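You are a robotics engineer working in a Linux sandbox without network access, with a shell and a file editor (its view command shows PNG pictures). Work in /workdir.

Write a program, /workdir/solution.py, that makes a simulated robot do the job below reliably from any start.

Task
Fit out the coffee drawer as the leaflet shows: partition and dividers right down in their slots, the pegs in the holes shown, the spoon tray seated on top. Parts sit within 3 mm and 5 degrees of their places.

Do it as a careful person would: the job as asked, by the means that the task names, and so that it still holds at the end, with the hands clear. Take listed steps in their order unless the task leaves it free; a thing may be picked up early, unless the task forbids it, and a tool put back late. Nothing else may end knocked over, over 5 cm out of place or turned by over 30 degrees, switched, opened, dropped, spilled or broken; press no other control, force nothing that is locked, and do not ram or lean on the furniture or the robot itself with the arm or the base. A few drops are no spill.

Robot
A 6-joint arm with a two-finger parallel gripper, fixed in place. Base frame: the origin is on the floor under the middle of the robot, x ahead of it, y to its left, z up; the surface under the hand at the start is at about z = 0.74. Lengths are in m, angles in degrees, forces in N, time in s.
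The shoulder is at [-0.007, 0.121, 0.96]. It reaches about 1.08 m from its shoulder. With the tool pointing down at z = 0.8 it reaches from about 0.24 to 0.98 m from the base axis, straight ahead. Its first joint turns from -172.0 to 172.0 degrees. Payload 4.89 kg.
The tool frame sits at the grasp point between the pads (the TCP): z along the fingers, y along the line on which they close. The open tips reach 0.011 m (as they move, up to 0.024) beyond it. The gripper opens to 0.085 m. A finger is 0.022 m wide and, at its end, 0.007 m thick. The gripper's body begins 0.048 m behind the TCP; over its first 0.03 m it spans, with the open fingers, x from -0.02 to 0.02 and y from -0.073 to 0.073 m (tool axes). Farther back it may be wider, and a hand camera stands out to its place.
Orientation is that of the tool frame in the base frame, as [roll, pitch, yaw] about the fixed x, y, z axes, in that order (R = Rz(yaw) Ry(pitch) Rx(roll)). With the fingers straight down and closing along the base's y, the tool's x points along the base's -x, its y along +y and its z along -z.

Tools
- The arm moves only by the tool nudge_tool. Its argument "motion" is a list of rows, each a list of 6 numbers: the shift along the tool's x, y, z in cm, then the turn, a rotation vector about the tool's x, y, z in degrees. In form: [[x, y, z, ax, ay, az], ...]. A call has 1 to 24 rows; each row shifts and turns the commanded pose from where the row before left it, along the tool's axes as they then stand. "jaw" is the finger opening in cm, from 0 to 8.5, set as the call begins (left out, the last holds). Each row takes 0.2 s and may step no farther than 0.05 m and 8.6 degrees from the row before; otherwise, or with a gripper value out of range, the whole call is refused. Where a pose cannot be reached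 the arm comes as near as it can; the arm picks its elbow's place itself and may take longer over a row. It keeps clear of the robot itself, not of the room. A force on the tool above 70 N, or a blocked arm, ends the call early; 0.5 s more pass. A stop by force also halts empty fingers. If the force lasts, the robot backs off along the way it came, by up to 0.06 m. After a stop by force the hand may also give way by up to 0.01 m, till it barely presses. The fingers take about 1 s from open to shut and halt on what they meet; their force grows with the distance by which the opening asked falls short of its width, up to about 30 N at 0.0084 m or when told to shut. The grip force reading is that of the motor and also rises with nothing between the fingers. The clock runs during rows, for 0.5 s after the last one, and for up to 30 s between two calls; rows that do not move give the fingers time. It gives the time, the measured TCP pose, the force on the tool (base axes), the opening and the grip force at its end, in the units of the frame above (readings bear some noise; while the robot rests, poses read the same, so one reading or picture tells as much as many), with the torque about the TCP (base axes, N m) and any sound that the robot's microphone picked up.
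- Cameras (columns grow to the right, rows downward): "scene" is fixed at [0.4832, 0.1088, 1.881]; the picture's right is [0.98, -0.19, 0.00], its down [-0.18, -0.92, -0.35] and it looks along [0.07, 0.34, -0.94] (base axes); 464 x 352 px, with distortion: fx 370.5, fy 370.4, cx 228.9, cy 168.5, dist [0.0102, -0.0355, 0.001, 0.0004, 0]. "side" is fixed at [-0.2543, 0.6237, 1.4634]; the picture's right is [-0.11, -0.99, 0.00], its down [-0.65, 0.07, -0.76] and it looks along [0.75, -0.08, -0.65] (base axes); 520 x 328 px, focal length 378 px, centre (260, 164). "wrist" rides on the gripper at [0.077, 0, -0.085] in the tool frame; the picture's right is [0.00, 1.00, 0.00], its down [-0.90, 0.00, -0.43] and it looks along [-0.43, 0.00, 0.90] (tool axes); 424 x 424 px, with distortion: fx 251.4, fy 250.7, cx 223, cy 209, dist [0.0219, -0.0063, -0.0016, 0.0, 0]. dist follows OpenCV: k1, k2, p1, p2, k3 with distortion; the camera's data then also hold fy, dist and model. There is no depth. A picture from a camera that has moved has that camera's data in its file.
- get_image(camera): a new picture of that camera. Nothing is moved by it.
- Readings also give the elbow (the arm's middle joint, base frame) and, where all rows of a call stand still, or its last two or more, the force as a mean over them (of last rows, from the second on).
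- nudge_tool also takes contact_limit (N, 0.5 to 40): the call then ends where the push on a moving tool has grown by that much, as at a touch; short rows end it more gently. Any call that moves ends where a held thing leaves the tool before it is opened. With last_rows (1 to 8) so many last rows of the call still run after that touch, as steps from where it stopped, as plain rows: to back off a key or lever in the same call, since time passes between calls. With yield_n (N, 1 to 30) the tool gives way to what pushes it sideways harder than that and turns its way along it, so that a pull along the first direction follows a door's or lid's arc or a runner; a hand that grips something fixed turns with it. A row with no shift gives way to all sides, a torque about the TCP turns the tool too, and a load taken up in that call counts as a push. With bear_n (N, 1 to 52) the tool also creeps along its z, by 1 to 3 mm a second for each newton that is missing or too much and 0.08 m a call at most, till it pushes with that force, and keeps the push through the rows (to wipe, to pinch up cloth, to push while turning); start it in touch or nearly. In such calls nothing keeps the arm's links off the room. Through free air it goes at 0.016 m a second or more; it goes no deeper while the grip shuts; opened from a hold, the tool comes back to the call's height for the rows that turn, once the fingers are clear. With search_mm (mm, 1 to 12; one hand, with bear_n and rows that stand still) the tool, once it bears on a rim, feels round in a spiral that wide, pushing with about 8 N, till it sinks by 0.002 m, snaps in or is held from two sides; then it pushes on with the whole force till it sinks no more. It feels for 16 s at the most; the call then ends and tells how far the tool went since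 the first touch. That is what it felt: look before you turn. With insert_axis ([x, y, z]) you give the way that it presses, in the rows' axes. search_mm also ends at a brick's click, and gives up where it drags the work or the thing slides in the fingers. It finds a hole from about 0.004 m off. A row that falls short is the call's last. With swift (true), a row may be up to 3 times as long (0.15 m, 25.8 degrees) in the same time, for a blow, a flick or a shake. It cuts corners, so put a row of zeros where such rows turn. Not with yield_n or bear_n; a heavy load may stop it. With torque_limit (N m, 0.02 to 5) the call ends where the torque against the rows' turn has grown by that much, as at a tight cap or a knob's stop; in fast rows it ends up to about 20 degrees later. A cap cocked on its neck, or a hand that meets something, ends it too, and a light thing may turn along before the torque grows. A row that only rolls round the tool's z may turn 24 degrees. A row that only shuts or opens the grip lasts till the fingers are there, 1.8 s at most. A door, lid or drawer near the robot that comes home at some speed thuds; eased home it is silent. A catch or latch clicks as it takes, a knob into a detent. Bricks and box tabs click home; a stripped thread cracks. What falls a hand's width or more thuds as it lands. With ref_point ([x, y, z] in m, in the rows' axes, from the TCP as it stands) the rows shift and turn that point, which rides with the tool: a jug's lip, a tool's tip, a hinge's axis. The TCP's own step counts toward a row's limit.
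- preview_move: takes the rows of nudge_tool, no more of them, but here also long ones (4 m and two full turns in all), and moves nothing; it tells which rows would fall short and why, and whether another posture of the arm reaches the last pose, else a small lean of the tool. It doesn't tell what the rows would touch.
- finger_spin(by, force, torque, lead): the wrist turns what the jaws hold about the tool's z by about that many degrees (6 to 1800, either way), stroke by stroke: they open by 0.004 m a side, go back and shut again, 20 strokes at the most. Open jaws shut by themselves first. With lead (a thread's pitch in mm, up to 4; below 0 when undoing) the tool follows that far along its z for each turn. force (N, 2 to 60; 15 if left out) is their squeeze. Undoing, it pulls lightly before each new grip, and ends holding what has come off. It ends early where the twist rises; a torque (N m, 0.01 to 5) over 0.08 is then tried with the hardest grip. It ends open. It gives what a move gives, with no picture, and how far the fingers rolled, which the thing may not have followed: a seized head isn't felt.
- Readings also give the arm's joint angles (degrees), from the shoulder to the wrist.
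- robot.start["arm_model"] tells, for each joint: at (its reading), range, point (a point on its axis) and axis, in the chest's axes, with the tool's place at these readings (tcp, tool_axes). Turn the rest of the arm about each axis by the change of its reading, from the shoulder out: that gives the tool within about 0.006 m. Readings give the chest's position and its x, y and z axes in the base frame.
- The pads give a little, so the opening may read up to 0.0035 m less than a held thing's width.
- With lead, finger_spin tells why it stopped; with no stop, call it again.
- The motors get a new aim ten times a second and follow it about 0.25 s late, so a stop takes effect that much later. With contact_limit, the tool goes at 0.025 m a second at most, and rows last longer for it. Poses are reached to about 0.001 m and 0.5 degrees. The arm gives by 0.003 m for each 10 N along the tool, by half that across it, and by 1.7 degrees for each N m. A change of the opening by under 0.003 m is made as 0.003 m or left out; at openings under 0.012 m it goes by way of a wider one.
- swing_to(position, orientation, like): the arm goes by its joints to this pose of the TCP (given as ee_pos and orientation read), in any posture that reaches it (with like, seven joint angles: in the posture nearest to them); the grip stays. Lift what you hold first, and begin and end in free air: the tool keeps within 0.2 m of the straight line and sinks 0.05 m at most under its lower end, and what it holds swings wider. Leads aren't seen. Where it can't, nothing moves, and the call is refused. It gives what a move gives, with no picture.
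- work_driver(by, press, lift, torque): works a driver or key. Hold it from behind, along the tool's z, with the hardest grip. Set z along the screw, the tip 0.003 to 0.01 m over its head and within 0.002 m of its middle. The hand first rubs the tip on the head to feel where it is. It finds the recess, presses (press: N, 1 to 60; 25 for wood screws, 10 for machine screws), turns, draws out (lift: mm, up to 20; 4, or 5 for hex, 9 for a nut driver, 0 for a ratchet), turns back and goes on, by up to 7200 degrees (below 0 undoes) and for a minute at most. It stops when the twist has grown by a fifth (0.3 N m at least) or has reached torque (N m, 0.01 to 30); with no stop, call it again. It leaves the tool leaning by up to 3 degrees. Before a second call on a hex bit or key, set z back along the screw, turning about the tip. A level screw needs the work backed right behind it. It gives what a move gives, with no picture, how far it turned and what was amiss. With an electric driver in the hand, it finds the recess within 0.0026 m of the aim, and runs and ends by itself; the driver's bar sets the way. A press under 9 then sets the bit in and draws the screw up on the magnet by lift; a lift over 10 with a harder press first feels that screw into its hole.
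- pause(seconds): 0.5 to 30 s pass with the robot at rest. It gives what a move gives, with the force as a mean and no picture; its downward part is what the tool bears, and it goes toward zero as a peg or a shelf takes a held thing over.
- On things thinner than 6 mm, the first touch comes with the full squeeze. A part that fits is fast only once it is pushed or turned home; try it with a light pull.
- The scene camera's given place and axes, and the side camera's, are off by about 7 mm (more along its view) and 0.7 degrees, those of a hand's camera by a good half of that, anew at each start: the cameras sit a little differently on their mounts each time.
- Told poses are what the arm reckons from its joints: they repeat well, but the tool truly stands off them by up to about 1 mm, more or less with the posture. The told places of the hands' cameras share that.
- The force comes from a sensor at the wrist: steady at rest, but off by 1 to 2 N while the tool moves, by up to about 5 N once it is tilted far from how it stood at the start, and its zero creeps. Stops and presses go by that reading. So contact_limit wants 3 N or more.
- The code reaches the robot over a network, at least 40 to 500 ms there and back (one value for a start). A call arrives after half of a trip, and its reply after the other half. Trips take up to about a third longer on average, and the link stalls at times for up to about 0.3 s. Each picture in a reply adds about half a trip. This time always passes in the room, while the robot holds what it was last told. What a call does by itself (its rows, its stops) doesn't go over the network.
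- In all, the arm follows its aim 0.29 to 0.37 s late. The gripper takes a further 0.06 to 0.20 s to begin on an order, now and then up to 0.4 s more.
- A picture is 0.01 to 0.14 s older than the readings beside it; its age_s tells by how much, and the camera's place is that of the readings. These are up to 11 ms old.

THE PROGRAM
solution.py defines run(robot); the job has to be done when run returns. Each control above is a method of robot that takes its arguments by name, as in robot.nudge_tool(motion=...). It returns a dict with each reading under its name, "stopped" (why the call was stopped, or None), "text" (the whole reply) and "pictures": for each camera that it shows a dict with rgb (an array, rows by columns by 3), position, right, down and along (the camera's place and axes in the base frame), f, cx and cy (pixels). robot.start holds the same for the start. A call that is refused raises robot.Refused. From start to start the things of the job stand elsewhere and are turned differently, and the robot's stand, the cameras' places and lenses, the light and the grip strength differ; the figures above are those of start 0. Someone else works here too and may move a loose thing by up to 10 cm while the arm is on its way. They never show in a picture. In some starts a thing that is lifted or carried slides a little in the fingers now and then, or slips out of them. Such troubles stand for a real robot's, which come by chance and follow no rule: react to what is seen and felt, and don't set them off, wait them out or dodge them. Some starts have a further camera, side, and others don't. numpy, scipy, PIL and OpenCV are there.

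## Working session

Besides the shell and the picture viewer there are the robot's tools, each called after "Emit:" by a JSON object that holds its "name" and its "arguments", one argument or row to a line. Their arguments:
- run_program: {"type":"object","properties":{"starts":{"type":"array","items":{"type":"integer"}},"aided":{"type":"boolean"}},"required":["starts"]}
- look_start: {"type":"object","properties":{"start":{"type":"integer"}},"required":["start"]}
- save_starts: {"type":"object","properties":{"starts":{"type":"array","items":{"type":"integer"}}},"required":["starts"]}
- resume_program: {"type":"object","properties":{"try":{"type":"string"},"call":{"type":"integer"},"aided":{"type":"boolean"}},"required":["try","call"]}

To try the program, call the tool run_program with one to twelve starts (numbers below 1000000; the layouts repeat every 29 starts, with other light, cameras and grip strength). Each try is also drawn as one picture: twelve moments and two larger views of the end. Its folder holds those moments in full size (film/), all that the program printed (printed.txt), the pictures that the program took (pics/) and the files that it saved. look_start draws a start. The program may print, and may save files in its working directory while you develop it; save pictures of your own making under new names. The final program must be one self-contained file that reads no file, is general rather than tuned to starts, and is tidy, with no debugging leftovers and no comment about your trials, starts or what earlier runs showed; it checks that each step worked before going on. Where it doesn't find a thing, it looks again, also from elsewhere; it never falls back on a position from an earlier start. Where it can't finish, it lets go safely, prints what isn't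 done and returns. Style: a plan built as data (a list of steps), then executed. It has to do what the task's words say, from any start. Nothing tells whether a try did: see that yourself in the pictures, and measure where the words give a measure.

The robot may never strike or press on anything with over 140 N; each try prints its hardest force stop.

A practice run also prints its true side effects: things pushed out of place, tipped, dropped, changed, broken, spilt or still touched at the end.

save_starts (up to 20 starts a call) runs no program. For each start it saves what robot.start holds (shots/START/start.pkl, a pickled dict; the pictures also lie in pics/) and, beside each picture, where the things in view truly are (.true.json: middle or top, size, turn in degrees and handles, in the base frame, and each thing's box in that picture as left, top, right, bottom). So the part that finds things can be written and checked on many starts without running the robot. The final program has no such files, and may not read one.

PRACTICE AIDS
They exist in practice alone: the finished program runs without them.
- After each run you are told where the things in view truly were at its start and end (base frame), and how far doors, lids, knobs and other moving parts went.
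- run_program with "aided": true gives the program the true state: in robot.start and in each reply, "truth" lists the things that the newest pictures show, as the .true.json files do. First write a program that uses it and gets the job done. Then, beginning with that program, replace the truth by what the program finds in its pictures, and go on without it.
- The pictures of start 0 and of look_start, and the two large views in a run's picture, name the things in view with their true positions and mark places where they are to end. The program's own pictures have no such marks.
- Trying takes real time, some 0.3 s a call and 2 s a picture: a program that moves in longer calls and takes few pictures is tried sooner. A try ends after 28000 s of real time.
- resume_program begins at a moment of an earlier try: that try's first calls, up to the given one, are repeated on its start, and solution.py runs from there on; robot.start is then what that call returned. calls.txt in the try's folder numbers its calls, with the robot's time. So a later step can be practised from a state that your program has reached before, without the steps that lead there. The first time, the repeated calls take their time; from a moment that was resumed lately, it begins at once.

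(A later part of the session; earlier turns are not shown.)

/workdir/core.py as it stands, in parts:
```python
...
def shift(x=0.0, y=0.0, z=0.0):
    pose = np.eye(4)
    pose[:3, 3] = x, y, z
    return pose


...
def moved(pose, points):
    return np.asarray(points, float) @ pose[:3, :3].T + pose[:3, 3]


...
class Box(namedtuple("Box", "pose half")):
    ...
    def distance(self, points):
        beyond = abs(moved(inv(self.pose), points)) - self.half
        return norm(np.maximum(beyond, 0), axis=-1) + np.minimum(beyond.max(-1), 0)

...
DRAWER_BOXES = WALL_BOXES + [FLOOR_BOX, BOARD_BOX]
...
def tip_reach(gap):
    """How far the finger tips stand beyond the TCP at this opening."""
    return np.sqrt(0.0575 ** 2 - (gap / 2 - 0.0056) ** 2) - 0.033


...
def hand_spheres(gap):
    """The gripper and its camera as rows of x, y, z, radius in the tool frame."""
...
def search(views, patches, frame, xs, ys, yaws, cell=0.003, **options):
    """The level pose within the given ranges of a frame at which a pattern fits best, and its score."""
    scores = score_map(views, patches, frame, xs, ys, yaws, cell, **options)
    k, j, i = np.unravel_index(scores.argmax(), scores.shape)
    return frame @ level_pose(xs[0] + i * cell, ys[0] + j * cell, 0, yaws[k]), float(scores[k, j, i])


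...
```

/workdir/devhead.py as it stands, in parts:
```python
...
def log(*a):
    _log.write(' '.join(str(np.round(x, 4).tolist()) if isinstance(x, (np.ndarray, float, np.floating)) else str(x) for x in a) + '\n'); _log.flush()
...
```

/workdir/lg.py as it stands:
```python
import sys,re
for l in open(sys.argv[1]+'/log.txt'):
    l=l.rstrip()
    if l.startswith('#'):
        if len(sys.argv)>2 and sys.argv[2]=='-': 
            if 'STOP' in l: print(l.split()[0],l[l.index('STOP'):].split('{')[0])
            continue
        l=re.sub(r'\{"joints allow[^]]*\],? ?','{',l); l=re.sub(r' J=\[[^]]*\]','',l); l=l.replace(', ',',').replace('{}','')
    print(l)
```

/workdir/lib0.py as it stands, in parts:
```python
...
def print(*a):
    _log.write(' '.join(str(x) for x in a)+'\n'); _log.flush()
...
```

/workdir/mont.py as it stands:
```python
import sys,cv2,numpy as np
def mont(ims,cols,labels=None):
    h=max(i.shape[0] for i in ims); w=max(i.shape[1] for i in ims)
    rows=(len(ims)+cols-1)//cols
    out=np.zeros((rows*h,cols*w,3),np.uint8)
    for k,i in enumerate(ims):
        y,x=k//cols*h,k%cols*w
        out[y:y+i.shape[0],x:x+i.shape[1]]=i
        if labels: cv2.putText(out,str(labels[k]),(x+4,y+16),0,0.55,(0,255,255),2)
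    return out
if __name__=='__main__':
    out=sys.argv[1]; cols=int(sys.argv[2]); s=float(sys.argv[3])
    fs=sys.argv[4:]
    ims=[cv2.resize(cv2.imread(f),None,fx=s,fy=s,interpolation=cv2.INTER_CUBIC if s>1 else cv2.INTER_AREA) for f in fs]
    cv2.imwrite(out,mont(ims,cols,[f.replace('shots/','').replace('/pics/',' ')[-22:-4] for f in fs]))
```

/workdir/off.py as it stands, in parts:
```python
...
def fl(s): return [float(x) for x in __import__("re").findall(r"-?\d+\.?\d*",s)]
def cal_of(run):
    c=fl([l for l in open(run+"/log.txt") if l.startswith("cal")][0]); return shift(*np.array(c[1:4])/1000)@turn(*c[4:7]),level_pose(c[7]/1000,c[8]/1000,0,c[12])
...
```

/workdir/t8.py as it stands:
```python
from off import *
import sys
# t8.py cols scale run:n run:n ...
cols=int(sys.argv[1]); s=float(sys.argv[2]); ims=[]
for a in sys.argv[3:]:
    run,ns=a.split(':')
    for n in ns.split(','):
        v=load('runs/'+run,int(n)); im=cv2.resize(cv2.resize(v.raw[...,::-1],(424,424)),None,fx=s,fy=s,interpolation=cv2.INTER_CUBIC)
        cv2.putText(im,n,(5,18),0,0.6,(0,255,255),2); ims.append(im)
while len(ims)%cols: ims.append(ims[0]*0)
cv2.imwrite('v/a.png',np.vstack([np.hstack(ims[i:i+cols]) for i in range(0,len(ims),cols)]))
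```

```bash
cd /workdir; sed -i 's/s\[:110\]/s[:95]/' sm.py; N=60 python3 sm.py runs/025*
```

```text
== runs/025_start23 491 calls; The drawer is fitted out.
   #295 TROUBLE back left peg practice drop: the held thing left the tool
   #296 LOST peg [-31.4,32.0,833.6] [-0.19,-0.08,45.12]
   #303 NOT SEATED verify back left peg [0.0,0.0,0.0] [0.0,0.0,0.0] 0.0 0
   #312 HUNT peg [-41.0,-5.2,810.9] [-0.55,1.18,161.88] 0.4581
   #322 FOUND peg [-41.6,-5.0,803.8] [1.98,-0.57,162.75] 0.4409 [667.4,347.9,803.8] [1.36,-1.07,118.54]
   #361 TROUBLE back right peg practice drop: the held thing left the tool
   #369 restage
   #371 STAGE [200.0,-230.0,751.0] [-69.28,69.28,69.28]
   #394 FOUND peg [200.3,-232.1,751.7] [-61.63,81.75,80.03] 0.8975 [682.5,16.4,751.7] [-24.37,91.55,47.
   #420 restage
   #422 STAGE [200.0,-230.0,751.0] [46.72,-80.93,46.72]
   #444 FOUND peg [197.0,-229.2,752.1] [40.54,-85.08,53.38] 0.904 [682.2,20.8,752.1] [5.31,-90.11,19.17
== runs/025_start24 669 calls; The drawer is fitted out.
   #153 TROUBLE left long divider practice drop: the held thing left the tool
   #184 TROUBLE middle cross divider practice drop: the held thing left the tool
   #185 LOST cross divider [-186.5,-44.7,889.1] [0.1,0.0,0.36]
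   #192 NOT SEATED verify middle cross divider [-0.0,5.1,1.5] [-0.56,-0.21,0.39] 0.1032 77
   #211 HUNT cross divider [-183.7,-125.3,871.5] [0.56,0.12,0.17] 0.8571
   #220 FOUND cross divider [-183.5,-125.9,872.2] [0.1,0.18,0.14] 0.642 [457.8,441.9,872.2] [0.17,0.13,
   #242 cross divider  0.018 False 23.0 [0.2,0.2,-1.2] [-0.03,-0.15,-0.12]
   #274 TROUBLE back cross divider practice drop: the held thing left the tool
   #275 LOST cross divider [-438.0,-80.5,888.3] [0.24,0.06,80.86]
   #294 HUNT cross divider [-486.2,-71.4,786.1] [0.83,0.32,-83.99] 0.6449
   #303 FOUND cross divider [-486.3,-71.9,785.9] [-0.15,-1.0,-84.24] 0.6441 [291.1,700.3,785.9] [-0.62,
   #355 TROUBLE front cross divider practice drop: the held thing left the tool
   #356 LOST cross divider [-390.5,-97.1,895.9] [0.31,0.3,59.26]
   #375 HUNT cross divider [-484.2,-51.4,764.2] [-73.58,-60.33,60.46] 0.6298
   #384 FOUND cross divider [-485.1,-51.8,764.0] [-75.03,-60.89,59.93] 0.6148 [306.5,713.1,764.0] [-88.
   #384 restage
   #386 STAGE [-220.0,-145.6,827.7] [-8.64,-89.7,8.64]
   #407 FOUND cross divider [-219.1,-144.0,827.7] [-10.58,-89.57,10.36] 0.7201 [420.3,455.6,827.7] [-45
   #407 restage
   #409 STAGE [200.0,-230.0,765.0] [0.0,0.0,60.0]
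   #430 FOUND cross divider [201.3,-230.5,766.2] [-1.14,-0.93,59.74] 0.9111 [643.4,88.9,766.2] [-1.35,-
   #474 peg [0,0] 
   #475 STOP stopped in row 2: it sank and bears again, or is held f
   #475 SEARCH [0.3,-0.3,-0.1] [-0.3,0.1,0.44] stopped in row 2: it sank and bears again,or is held fro
   #497 peg [0,0] 
   #498 STOP stopped in row 2: it sank and bears again, or is held f
   #498 SEARCH [-0.1,0.7,-0.1] [0.1,-0.2,-0.06] stopped in row 2: it sank and bears again,or is held fr
   #516 TROUBLE front left peg practice drop: the held thing left the tool
   #517 LOST peg [-32.2,-33.1,914.7] [-0.06,-0.13,45.16]
   #524 NOT SEATED verify front left peg [-0.0,0.0,0.0] [0.0,0.0,0.0] 0.0 0
   #533 HUNT peg [50.2,-42.6,776.0] [86.71,49.41,36.04] 0.563
   #543 FOUND peg [51.3,-43.8,776.5] [31.39,87.75,-27.96] 0.5755 [677.8,325.9,776.5] [67.64,72.0,-63.41
   #543 restage
   #545 STAGE [100.0,-230.0,751.0] [-0.0,-90.0,-0.0]
   #566 FOUND peg [101.0,-229.0,751.5] [66.51,-68.33,-69.4] 0.8983 [576.1,163.4,751.5] [37.78,-100.0,-1
   #599 TROUBLE front right peg practice drop: the held thing left the tool
   #600 LOST peg [52.0,-133.7,909.1] [-0.47,-47.2,88.21]
   #609 HUNT peg [47.8,-335.7,750.0] [-46.2,-94.63,-108.64] 0.4809
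   #620 FOUND peg [48.6,-334.5,752.0] [-85.4,-38.7,-50.73] 0.8624 [463.2,129.9,752.0] [-102.41,-1.51,-8
== runs/025_start25 381 calls; Stopped: no grip reaches the cross divider | Not done: middle cross divider, back cross divider, front cross divider, back left peg, back right peg, front left peg, front right peg, spoon tray
   #55 TROUBLE partition practice drop: the held thing left the tool
   #56 LOST partition [-251.8,-0.3,924.4] [0.08,0.08,90.07]
   #62 NOT SEATED verify partition [-0.0,0.0,0.0] [0.0,0.0,0.0] 0.0 0
   #81 HUNT partition [-281.4,-2.7,860.3] [-0.07,-0.61,90.96] 0.837
   #90 FOUND partition [-280.9,-4.1,860.4] [-0.98,0.04,90.85] 0.8675 [375.9,554.3,860.4] [-0.85,0.32,5
   #223 TROUBLE middle cross divider practice drop: the held thing left the tool
   #224 LOST cross divider [-191.4,-125.8,916.5] [-0.1,-0.1,2.67]
   #243 HUNT cross divider [-207.8,-72.0,816.3] [-89.99,8.93,7.62] 0.9166
   #252 FOUND cross divider [-207.8,-71.7,816.3] [-92.35,8.73,7.76] 0.6395 [393.8,456.4,816.3] [-85.39,
   #252 restage
   #254 STAGE [40.0,-145.6,827.7] [121.5,11.7,121.5]
   #259 TROUBLE middle cross divider the hand met something on its way to the cross divider
   #260 restage
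   #262 STAGE [70.0,-145.6,827.7] [-8.64,89.7,-8.64]
   #267 TROUBLE middle cross divider the hand met something on its way to the cross divider
   #268 restage
   #270 STAGE [70.0,-145.6,827.7] [-8.64,-89.7,8.64]
   #275 TROUBLE middle cross divider the hand met something on its way to the cross divider
   #276 restage
   #278 STAGE [-220.0,-145.6,827.7] [121.5,11.7,121.5]
   #283 TROUBLE middle cross divider the hand met something on its way to the cross divider
   #284 restage
   #286 STAGE [-220.0,-145.6,827.7] [121.5,-11.7,-121.5]
   #291 TROUBLE middle cross divider the hand met something on its way to the cross divider
   #292 restage
   #294 STAGE [70.0,-145.6,827.7] [121.5,-11.7,-121.5]
   #299 TROUBLE middle cross divider the hand met something on its way to the cross divider
   #300 restage
   #302 STAGE [70.0,-145.6,827.7] [121.5,11.7,121.5]
   #309 STOP stopped in row 16: the held thing left the tool; the co
   #309 TROUBLE middle cross divider stopped in row 16: the held thing left the tool; the commanded pos
   #310 LOST cross divider [-45.2,-157.4,917.2] [90.92,64.04,138.75]
   #329 HUNT cross divider [-107.0,-197.4,744.3] [10.37,123.72,120.2] 0.813
   #339 FOUND cross divider [-106.5,-198.1,743.3] [10.2,115.46,128.27] 0.9024 [399.0,294.4,743.3] [40.7
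   #339 restage
   #341 STAGE [40.0,-145.6,827.7] [-8.64,-89.7,8.64]
   #346 STOP stopped in row 1: the held thing left the tool; the com
   #348 TROUBLE middle cross divider the fingers missed the cross divider
   #369 HUNT cross divider [-105.5,-182.1,743.7] [3.16,125.49,125.06] 0.8082
   #378 FOUND cross divider [-105.8,-182.2,743.1] [3.56,122.04,129.4] 0.8495 [409.0,306.7,743.1] [36.85
   #378 restage
   #380 Stopped: no grip reaches the cross divider
== runs/025_start26 484 calls; The drawer is fitted out.
   #151 TROUBLE left long divider practice drop: the held thing left the tool
   #265 TROUBLE front cross divider practice drop: the held thing left the tool
   #266 LOST cross divider [-189.0,-127.4,915.9] [0.1,0.1,1.15]
   #285 HUNT cross divider [-233.4,-123.9,871.3] [0.21,-0.22,12.05] 0.7537
   #294 FOUND cross divider [-233.0,-124.4,871.3] [-0.63,-0.27,12.0] 0.5544 [368.5,471.0,871.3] [-0.69,
   #343 TROUBLE back left peg practice drop: the held thing left the tool
   #357 peg [0,0] 8.8
   #358 STOP stopped in row 2: it sank and bears again, or is held f
   #358 SEARCH [2.0,0.0,0.3] [-0.1,-1.0,-0.35] stopped in row 2: it sank and bears again,or is held fro
   #412 restage
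   #414 STAGE [200.0,-230.0,751.0] [46.72,-80.93,46.72]
   #436 FOUND peg [200.8,-231.2,751.8] [51.49,-74.15,39.99] 0.8437 [635.0,112.6,751.8] [22.77,-84.98,8.
   #452 peg [0,0] 9.2
   #453 SEARCH [-0.7,0.6,1.7] [1.4,1.3,-0.42] None
```

```bash
cd /workdir && python3 lg.py runs/025_start25 | awk '/^#252/,/^#311/' | cut -c1-200 | grep -v "image" | head -70;  python3 lg.py runs/025_start25 | awk '/^#339/,/^#349/' | cut -c1-200; python3 t8.py 4 1.1 025_start25:246,248,250,252,333,335,337,339
```

```text
FOUND cross divider [-207.8, -71.7, 816.3] [-92.35, 8.73, 7.76] 0.6395 [393.8, 456.4, 816.3] [-85.39, 37.73, -20.66]
restage
#253 nudge rows=17  t=543.6 p=[0.4359,0.1649,1.064] o=[-180.0,0.1,-126.9] F=[0.3,0.6,-0.4] M=[-0.09,0.09,-0.01] gap=0.0851 g=0.1  
STAGE [40.0, -145.6, 827.7] [121.5, 11.7, 121.5]
take cross divider [45.9, 21.8, -0.0] [-29.58, -110.4, 110.4] 0.072 -0.826
#255 nudge rows=1 {'jaw': 7.2} t=547.8 p=[0.4359,0.165,1.0639] o=[-180.0,0.1,-126.9] F=[0.6,0.7,-0.5] M=[-0.1,0.13,-0.02] gap=0.0724 g=0.1  {'mean force': [0.42,0.67,-0.37],"joints allow a turn about 
#256 nudge rows=19  t=552.4 p=[0.3535,0.4911,0.8909] o=[177.1,-19.8,-36.3] F=[1.3,-0.4,-1.0] M=[0.01,0.14,-0.01] gap=0.0724 g=0.0  
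#257 nudge rows=13 {'contact_limit': 6} t=555.2 p=[0.3602,0.4845,0.8543] o=[177.0,-19.7,-36.3] F=[0.7,0.5,-0.4] M=[-0.08,0.06,-0.02] gap=0.0724 g=0.1 STOP stopped in row 11: the force on the tool chan
#258 nudge rows=5 {'contact_limit': 4} t=556.3 p=[0.3605,0.4848,0.8541] o=[176.9,-19.7,-36.3] F=[0.5,0.5,-0.6] M=[-0.08,0.01,-0.01] gap=0.0724 g=0.2 STOP stopped in row 3: the force on the tool change
#259 nudge rows=3  t=557.7 p=[0.3532,0.4918,0.8911] o=[177.2,-19.8,-36.3] F=[0.6,-0.2,-1.9] M=[-0.03,0.03,-0.04] gap=0.0724 g=0.0  
TROUBLE middle cross divider the hand met something on its way to the cross divider
#260 nudge rows=3  t=559.1 p=[0.3533,0.4918,0.891] o=[177.1,-19.8,-36.3] F=[0.6,0.2,-1.9] M=[-0.08,0.04,-0.05] gap=0.0724 g=0.0  {'mean force': [0.76,-0.22,-1.8],"joints allow a turn about the tool's 
restage
#261 nudge rows=19  t=563.8 p=[0.4349,0.1665,1.0655] o=[-180.0,-0.2,-126.9] F=[0.6,0.5,-0.3] M=[-0.08,0.09,-0.02] gap=0.0724 g=0.1  
STAGE [70.0, -145.6, 827.7] [-8.64, 89.7, -8.64]
take cross divider [-45.9, -21.8, 0.0] [29.58, 110.4, 110.4] 0.072 -1.267
#263 nudge rows=1 {'jaw': 7.2} t=567.3 p=[0.4349,0.1666,1.0655] o=[-179.9,-0.2,-126.8] F=[0.4,0.8,-0.3] M=[-0.12,0.07,-0.02] gap=0.0724 g=0.1  {'mean force': [0.37,0.69,-0.23],"joints allow a turn abo
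#264 nudge rows=19  t=572.0 p=[0.354,0.4916,0.8903] o=[-177.0,19.7,143.7] F=[0.5,-0.6,-1.0] M=[0.03,0.03,0.0] gap=0.0724 g=0.1  
#265 nudge rows=13 {'contact_limit': 6} t=574.7 p=[0.3607,0.4848,0.8542] o=[-176.9,19.7,143.7] F=[0.3,0.5,0.4] M=[-0.04,0.0,0.0] gap=0.0724 g=0.0 STOP stopped in row 11: the force on the tool changed 
#266 nudge rows=5 {'contact_limit': 4} t=575.8 p=[0.3609,0.485,0.8542] o=[-176.9,19.7,143.7] F=[1.1,-0.3,0.3] M=[0.06,0.1,0.01] gap=0.0724 g=0.0 STOP stopped in row 2: the force on the tool changed by
#267 nudge rows=3  t=577.2 p=[0.354,0.4922,0.8914] o=[-177.1,19.7,143.7] F=[1.0,0.0,-1.4] M=[-0.03,0.1,-0.06] gap=0.0724 g=0.0  
TROUBLE middle cross divider the hand met something on its way to the cross divider
#268 nudge rows=3  t=578.6 p=[0.3541,0.4921,0.8912] o=[-177.0,19.7,143.7] F=[0.9,-0.3,-1.2] M=[0.01,0.1,-0.05] gap=0.0724 g=0.1  {'mean force': [0.9,-0.12,-1.41],"joints allow a turn about the tool's 
restage
#269 nudge rows=19  t=583.3 p=[0.4345,0.1671,1.0653] o=[-179.7,-0.3,-127.0] F=[0.6,0.9,-0.3] M=[-0.13,0.11,-0.02] gap=0.0724 g=0.1  
STAGE [70.0, -145.6, 827.7] [-8.64, -89.7, 8.64]
take cross divider [-42.5, -21.8, 0.0] [29.58, -110.4, -110.4] 0.072 -2.842
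#271 nudge rows=1 {'jaw': 7.2} t=586.7 p=[0.4345,0.1671,1.0653] o=[-179.7,-0.3,-127.0] F=[0.3,1.1,0.0] M=[-0.15,0.06,-0.01] gap=0.0724 g=0.0  {'mean force': [0.55,0.97,-0.11],"joints allow a turn abou
#272 nudge rows=20  t=591.5 p=[0.384,0.4681,0.8845] o=[-176.3,-40.3,140.6] F=[-1.1,1.1,1.7] M=[-0.2,-0.29,0.04] gap=0.0724 g=0.1  
#273 nudge rows=13 {'contact_limit': 6} t=594.1 p=[0.37,0.4778,0.8547] o=[-175.9,-40.3,140.5] F=[-1.1,1.4,3.2] M=[-0.22,-0.31,0.01] gap=0.0724 g=0.2 STOP stopped in row 10: the force on the tool chang
#274 nudge rows=6 {'contact_limit': 4} t=595.2 p=[0.37,0.478,0.8547] o=[-176.0,-40.3,140.5] F=[-1.1,1.6,2.9] M=[-0.26,-0.29,0.05] gap=0.0724 g=0.2 STOP stopped in row 3: the force on the tool changed 
#275 nudge rows=3  t=596.6 p=[0.3845,0.4678,0.8844] o=[-176.3,-40.3,140.1] F=[-1.2,1.3,2.1] M=[-0.24,-0.31,0.02] gap=0.0724 g=0.0  
TROUBLE middle cross divider the hand met something on its way to the cross divider
#276 nudge rows=3  t=598.0 p=[0.3844,0.4679,0.8842] o=[-176.3,-40.3,140.1] F=[-1.4,1.1,1.9] M=[-0.21,-0.31,0.0] gap=0.0724 g=0.0  {'mean force': [-1.24,0.98,2.05],"joints allow a turn about the tool's
restage
#277 nudge rows=20  t=602.9 p=[0.4347,0.1654,1.0637] o=[-179.9,0.2,-127.1] F=[0.0,0.8,-0.1] M=[-0.1,0.02,-0.03] gap=0.0724 g=0.0  
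STAGE [-220.0, -145.6, 827.7] [121.5, 11.7, 121.5]
take cross divider [69.2, 20.0, -0.0] [-45.48, -97.52, 97.52] 0.072 -3.1225
#279 nudge rows=1 {'jaw': 7.2} t=606.1 p=[0.4347,0.1654,1.0636] o=[180.0,0.2,-127.1] F=[0.0,0.7,0.1] M=[-0.1,0.02,-0.02] gap=0.0724 g=0.1  {'mean force': [0.1,0.75,-0.05],"joints allow a turn about th
#280 nudge rows=20  t=611.0 p=[0.3267,0.5108,0.8869] o=[176.3,-39.6,-34.9] F=[0.1,-1.6,-2.5] M=[0.03,-0.18,0.1] gap=0.0724 g=0.0  
#281 nudge rows=12 {'contact_limit': 6} t=613.6 p=[0.341,0.499,0.8551] o=[176.2,-39.6,-34.9] F=[0.1,-1.0,-1.9] M=[-0.04,-0.16,0.09] gap=0.0724 g=0.1 STOP stopped in row 10: the force on the tool chang
#282 nudge rows=5 {'contact_limit': 4} t=614.7 p=[0.3413,0.499,0.8549] o=[176.1,-39.6,-34.9] F=[-0.1,-1.0,-1.6] M=[-0.06,-0.16,0.07] gap=0.0724 g=0.1 STOP stopped in row 3: the force on the tool chang
#283 nudge rows=3  t=616.1 p=[0.3271,0.5115,0.8876] o=[176.4,-39.6,-35.0] F=[0.2,-1.4,-2.0] M=[0.03,-0.12,0.06] gap=0.0724 g=0.1  
TROUBLE middle cross divider the hand met something on its way to the cross divider
#284 nudge rows=3  t=617.5 p=[0.3272,0.5115,0.8876] o=[176.4,-39.6,-35.0] F=[-0.1,-1.4,-2.2] M=[0.01,-0.16,0.07] gap=0.0724 g=0.0  {'mean force': [-0.07,-1.51,-2.22],"joints allow a turn about the too
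restage
#285 nudge rows=20  t=622.4 p=[0.4361,0.1663,1.0647] o=[-179.8,-0.3,-126.8] F=[0.7,0.2,0.0] M=[-0.03,0.11,-0.05] gap=0.0724 g=0.1  
STAGE [-220.0, -145.6, 827.7] [121.5, -11.7, -121.5]
take cross divider [-69.2, -20.0, 0.0] [45.48, 97.52, 97.52] 0.072 -3.1575
#287 nudge rows=1 {'jaw': 7.2} t=626.0 p=[0.4361,0.1663,1.0647] o=[-179.8,-0.3,-126.8] F=[0.6,0.4,-0.1] M=[-0.06,0.1,-0.05] gap=0.0724 g=0.2  {'mean force': [0.73,0.41,-0.08],"joints allow a turn abou
#288 nudge rows=20  t=630.8 p=[0.3267,0.5118,0.8881] o=[-176.5,39.5,144.8] F=[-0.2,-1.5,-2.7] M=[0.0,-0.22,0.13] gap=0.0724 g=0.1  
#289 nudge rows=13 {'contact_limit': 6} t=633.5 p=[0.3409,0.4992,0.8549] o=[-176.4,39.5,144.8] F=[0.5,-0.6,-0.7] M=[0.02,-0.03,0.06] gap=0.0724 g=0.1 STOP stopped in row 11: the force on the tool chan
#290 nudge rows=5 {'contact_limit': 4} t=634.7 p=[0.3409,0.4992,0.855] o=[-176.4,39.5,144.9] F=[0.1,-1.0,-1.5] M=[0.02,-0.14,0.12] gap=0.0724 g=0.0 STOP stopped in row 3: the force on the tool changed
#291 nudge rows=3  t=636.1 p=[0.3267,0.512,0.8877] o=[-176.6,39.5,144.8] F=[0.3,-1.2,-2.4] M=[0.0,-0.14,0.05] gap=0.0724 g=0.1  
TROUBLE middle cross divider the hand met something on its way to the cross divider
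#292 nudge rows=3  t=637.5 p=[0.3268,0.512,0.8877] o=[-176.6,39.5,144.8] F=[0.4,-1.1,-2.4] M=[0.0,-0.13,0.04] gap=0.0724 g=0.1  {'mean force': [0.18,-1.26,-2.36],"joints allow a turn about the tool's 
restage
#293 nudge rows=20  t=642.4 p=[0.435,0.1657,1.0637] o=[-179.9,0.0,-127.2] F=[0.4,0.5,-0.5] M=[-0.06,0.07,0.0] gap=0.0724 g=0.1  
STAGE [70.0, -145.6, 827.7] [121.5, -11.7, -121.5]
take cross divider [42.5, 21.8, -0.0] [-29.58, 110.4, -110.4] 0.072 -3.1917
#295 nudge rows=1 {'jaw': 7.2} t=645.7 p=[0.435,0.1657,1.0637] o=[-179.9,0.0,-127.2] F=[0.6,0.5,-0.6] M=[-0.07,0.1,0.0] gap=0.0724 g=0.0  {'mean force': [0.6,0.49,-0.59],"joints allow a turn about the
#296 nudge rows=19  t=650.4 p=[0.3828,0.4687,0.8846] o=[176.6,40.4,-39.3] F=[-0.9,0.9,2.5] M=[-0.22,-0.35,0.02] gap=0.0724 g=0.0  
#297 nudge rows=12 {'contact_limit': 6} t=652.8 p=[0.3688,0.4784,0.855] o=[176.2,40.3,-39.5] F=[-0.8,0.9,3.2] M=[-0.24,-0.25,0.05] gap=0.0724 g=0.3 STOP stopped in row 9: the force on the tool changed
#298 nudge rows=6 {'contact_limit': 4} t=653.9 p=[0.3688,0.4783,0.8551] o=[176.4,40.4,-39.5] F=[-0.8,1.0,3.1] M=[-0.22,-0.27,0.02] gap=0.0724 g=0.1 STOP stopped in row 3: the force on the tool changed
#299 nudge rows=3  t=655.3 p=[0.3829,0.4684,0.8844] o=[176.6,40.4,-39.4] F=[-1.1,0.9,1.1] M=[-0.16,-0.22,0.01] gap=0.0724 g=0.0  
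TROUBLE middle cross divider the hand met something on its way to the cross divider
#300 nudge rows=3  t=656.7 p=[0.3829,0.4684,0.8843] o=[176.6,40.4,-39.4] F=[-1.1,0.9,1.1] M=[-0.14,-0.22,0.0] gap=0.0724 g=0.0  {'mean force': [-0.97,0.94,1.16],"joints allow a turn about the tool's z
restage
#301 nudge rows=19  t=661.4 p=[0.435,0.1653,1.0644] o=[179.9,-0.1,-127.1] F=[0.0,1.2,0.0] M=[-0.18,0.01,-0.01] gap=0.0724 g=0.0  
STAGE [70.0, -145.6, 827.7] [121.5, 11.7, 121.5]
#339 image wrist
FOUND cross divider [-106.5, -198.1, 743.3] [10.2, 115.46, 128.27] 0.9024 [399.0, 294.4, 743.3] [40.7, 93.66, 104.22]
restage
#340 nudge rows=14  t=756.1 p=[0.435,0.166,1.0637] o=[-179.8,0.1,-126.8] F=[0.0,0.4,-0.4] M=[-0.08,-0.02,-0.04] gap=0.0851 g=0.0  
#341 image wrist
STAGE [40.0, -145.6, 827.7] [-8.64, -89.7, 8.64]
take cross divider [84.3, -21.3, 0.0] [37.89, -104.09, -104.09] 0.072 -5.4793
#342 nudge rows=1 {'jaw': 7.2} t=760.4 p=[0.4349,0.166,1.0637] o=[-179.8,0.1,-126.7] F=[-0.1,0.5,-0.4] M=[-0.1,-0.03,-0.05] gap=0.0724 g=0.0  {'mean force': [-0.03,0.52,-0.31],"joints allow a turn abo
#343 nudge rows=24  t=766.0 p=[0.4636,0.2107,0.8138] o=[172.3,-40.3,138.3] F=[-1.8,0.3,2.9] M=[-0.25,-0.38,-0.13] gap=0.0724 g=0.0  
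#344 nudge rows=2  t=767.2 p=[0.4668,0.213,0.8022] o=[172.2,-40.1,138.3] F=[-2.1,0.3,2.7] M=[-0.22,-0.4,-0.13] gap=0.0724 g=0.0  
#345 nudge rows=12 {'contact_limit': 6} t=770.4 p=[0.4554,0.2314,0.7648] o=[172.2,-40.1,138.3] F=[-1.4,1.0,2.8] M=[-0.32,-0.35,-0.04] gap=0.0724 g=0.0  {'mean force': [-1.38,0.85,2.62],"joints allow a
#346 nudge rows=1 {'jaw': 0.0} t=772.1 p=[0.4567,0.2303,0.7704] o=[171.1,-40.4,138.9] F=[-2.8,-3.6,12.1] M=[-0.18,-0.2,-0.09] gap=0.0 g=14.7 STOP stopped in row 1: the held thing left the tool; the co
#347 nudge rows=1 {'jaw': 7.2} t=774.5 p=[0.4567,0.2303,0.77] o=[171.3,-40.4,138.8] F=[-2.0,0.3,2.1] M=[-0.2,-0.36,-0.15] gap=0.0724 g=0.1  {'mean force': [-1.73,0.29,2.39],"joints allow a turn about 
#348 nudge rows=3  t=775.9 p=[0.4674,0.2134,0.7999] o=[172.7,-39.9,137.9] F=[-1.7,0.2,1.3] M=[-0.11,-0.26,-0.14] gap=0.0724 g=0.0  
TROUBLE middle cross divider the fingers missed the cross divider
#349 nudge rows=3  t=777.3 p=[0.4675,0.2134,0.7999] o=[172.7,-39.9,137.9] F=[-1.9,0.4,1.2] M=[-0.13,-0.28,-0.14] gap=0.0724 g=0.2  {'mean force': [-1.91,0.44,1.29],"joints allow a turn about the tool'Traceback (most recent call last):
  File "/workdir/t8.py", line 8, in <module>
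    v=load('runs/'+run,int(n)); im=cv2.resize(cv2.resize(v.raw[...,::-1],(424,424)),None,fx=s,fy=s,interpolation=cv2.INTER_CUBIC)
  File "/workdir/off.py", line 7, in load
    p=pickle.load(open(f'{run}/v{n:03d}.pkl','rb')); p['rgb']=cv2.imdecode(p['rgb'],1)
                  ~~~~^^^^^^^^^^^^^^^^^^^^^^^^^^^^
FileNotFoundError: [Errno 2] No such file or directory: 'runs/025_start25/v333.pkl'
```

View /workdir/v/a.png

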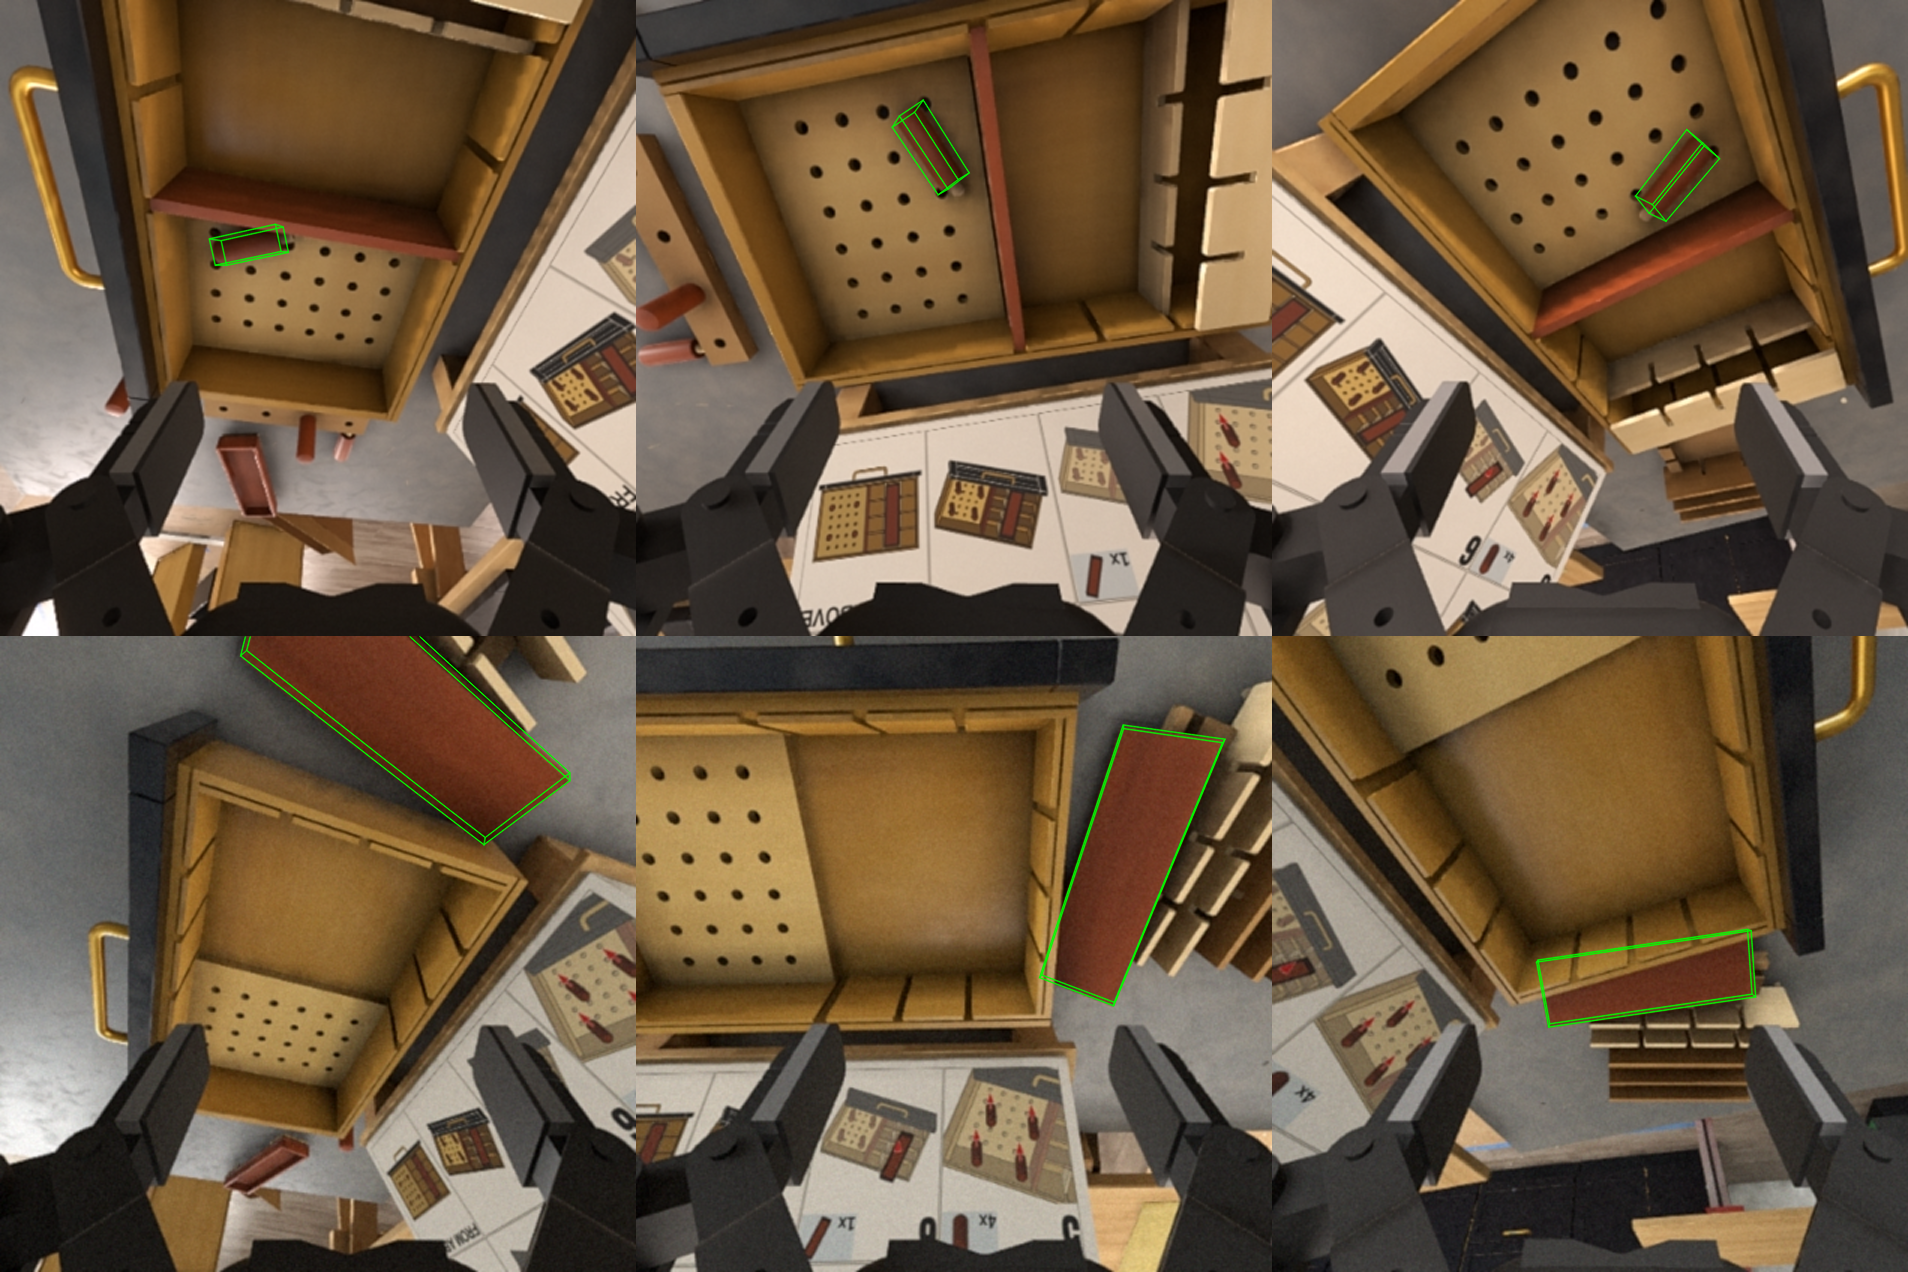

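```bash
cd /workdir && cat > t10.py <<'E'
from off import *
import sys,re
# t10.py run n1,n2.. : nearest hand spheres to the drawer at these calls
run='runs/'+sys.argv[1]; corr,dr=cal_of(run)
for n in sys.argv[2].split(','):
    l=[l for l in open(run+'/log.txt') if l.startswith(f'#{n} ')][0]
    p=fl(re.search(r'p=\[[^]]*\]',l)[0]); o=fl(re.search(r'o=\[[^]]*\]',l)[0]); g=fl(re.search(r'gap=[\d.]+',l)[0])[0]
    T=shift(*p); T[:3,:3]=Rotation.from_euler('xyz',o,degrees=True).as_matrix(); T=inv(dr)@T
    s=hand_spheres(round(g,3)); c=moved(T,s[:,:3]); D=np.array([b.distance(c)-s[:,3] for b in DRAWER_BOXES])
    b,k=np.unravel_index(D.argmin(),D.shape)
    print(n,'tips',[(moved(T,(0,sg*(g/2+0.004),tip_reach(g)))*1000).round().tolist() for sg in(-1,1)],'nearest box',b,round(D.min()*1000,1),(s[k]*1000).round(),(c[k]*1000).round())
E
python3 t10.py 025_start25 258,266,274,282,290,298,306; python3 t8.py 4 1.1 025_start25:246,248,250,252,335,337,339,378
```

```text
258 tips [[-246.0, -30.0, 837.0], [-247.0, -110.0, 841.0]] nearest box 4 4.0 [-8. 40. 12.  4.] [-255. -109.  842.]
266 tips [[-246.0, -109.0, 842.0], [-246.0, -29.0, 837.0]] nearest box 4 4.4 [  8. -40.  12.   4.] [-255. -109.  842.]
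274 tips [[-250.0, -109.0, 845.0], [-250.0, -29.0, 841.0]] nearest box 4 4.2 [ -8. -40.  12.   4.] [-242. -109.  843.]
282 tips [[-265.0, -30.0, 841.0], [-266.0, -110.0, 845.0]] nearest box 4 3.8 [-8. 40. 12.  4.] [-274. -109.  843.]
290 tips [[-266.0, -110.0, 845.0], [-265.0, -30.0, 841.0]] nearest box 4 3.7 [  8. -40.  12.   4.] [-274. -109.  843.]
298 tips [[-251.0, -29.0, 841.0], [-251.0, -110.0, 845.0]] nearest box 4 3.8 [ 8. 40. 12.  4.] [-243. -109.  843.]
306 tips [[-277.0, -42.0, 831.0], [-277.0, -100.0, 834.0]] nearest box 0 3.5 [ -8. -29.  18.   4.] [-285.  -42.  833.]Traceback (most recent call last):
  File "/workdir/t8.py", line 8, in <module>
    v=load('runs/'+run,int(n)); im=cv2.resize(cv2.resize(v.raw[...,::-1],(424,424)),None,fx=s,fy=s,interpolation=cv2.INTER_CUBIC)
  File "/workdir/off.py", line 7, in load
    p=pickle.load(open(f'{run}/v{n:03d}.pkl','rb')); p['rgb']=cv2.imdecode(p['rgb'],1)
                  ~~~~^^^^^^^^^^^^^^^^^^^^^^^^^^^^
FileNotFoundError: [Errno 2] No such file or directory: 'runs/025_start25/v335.pkl'
```

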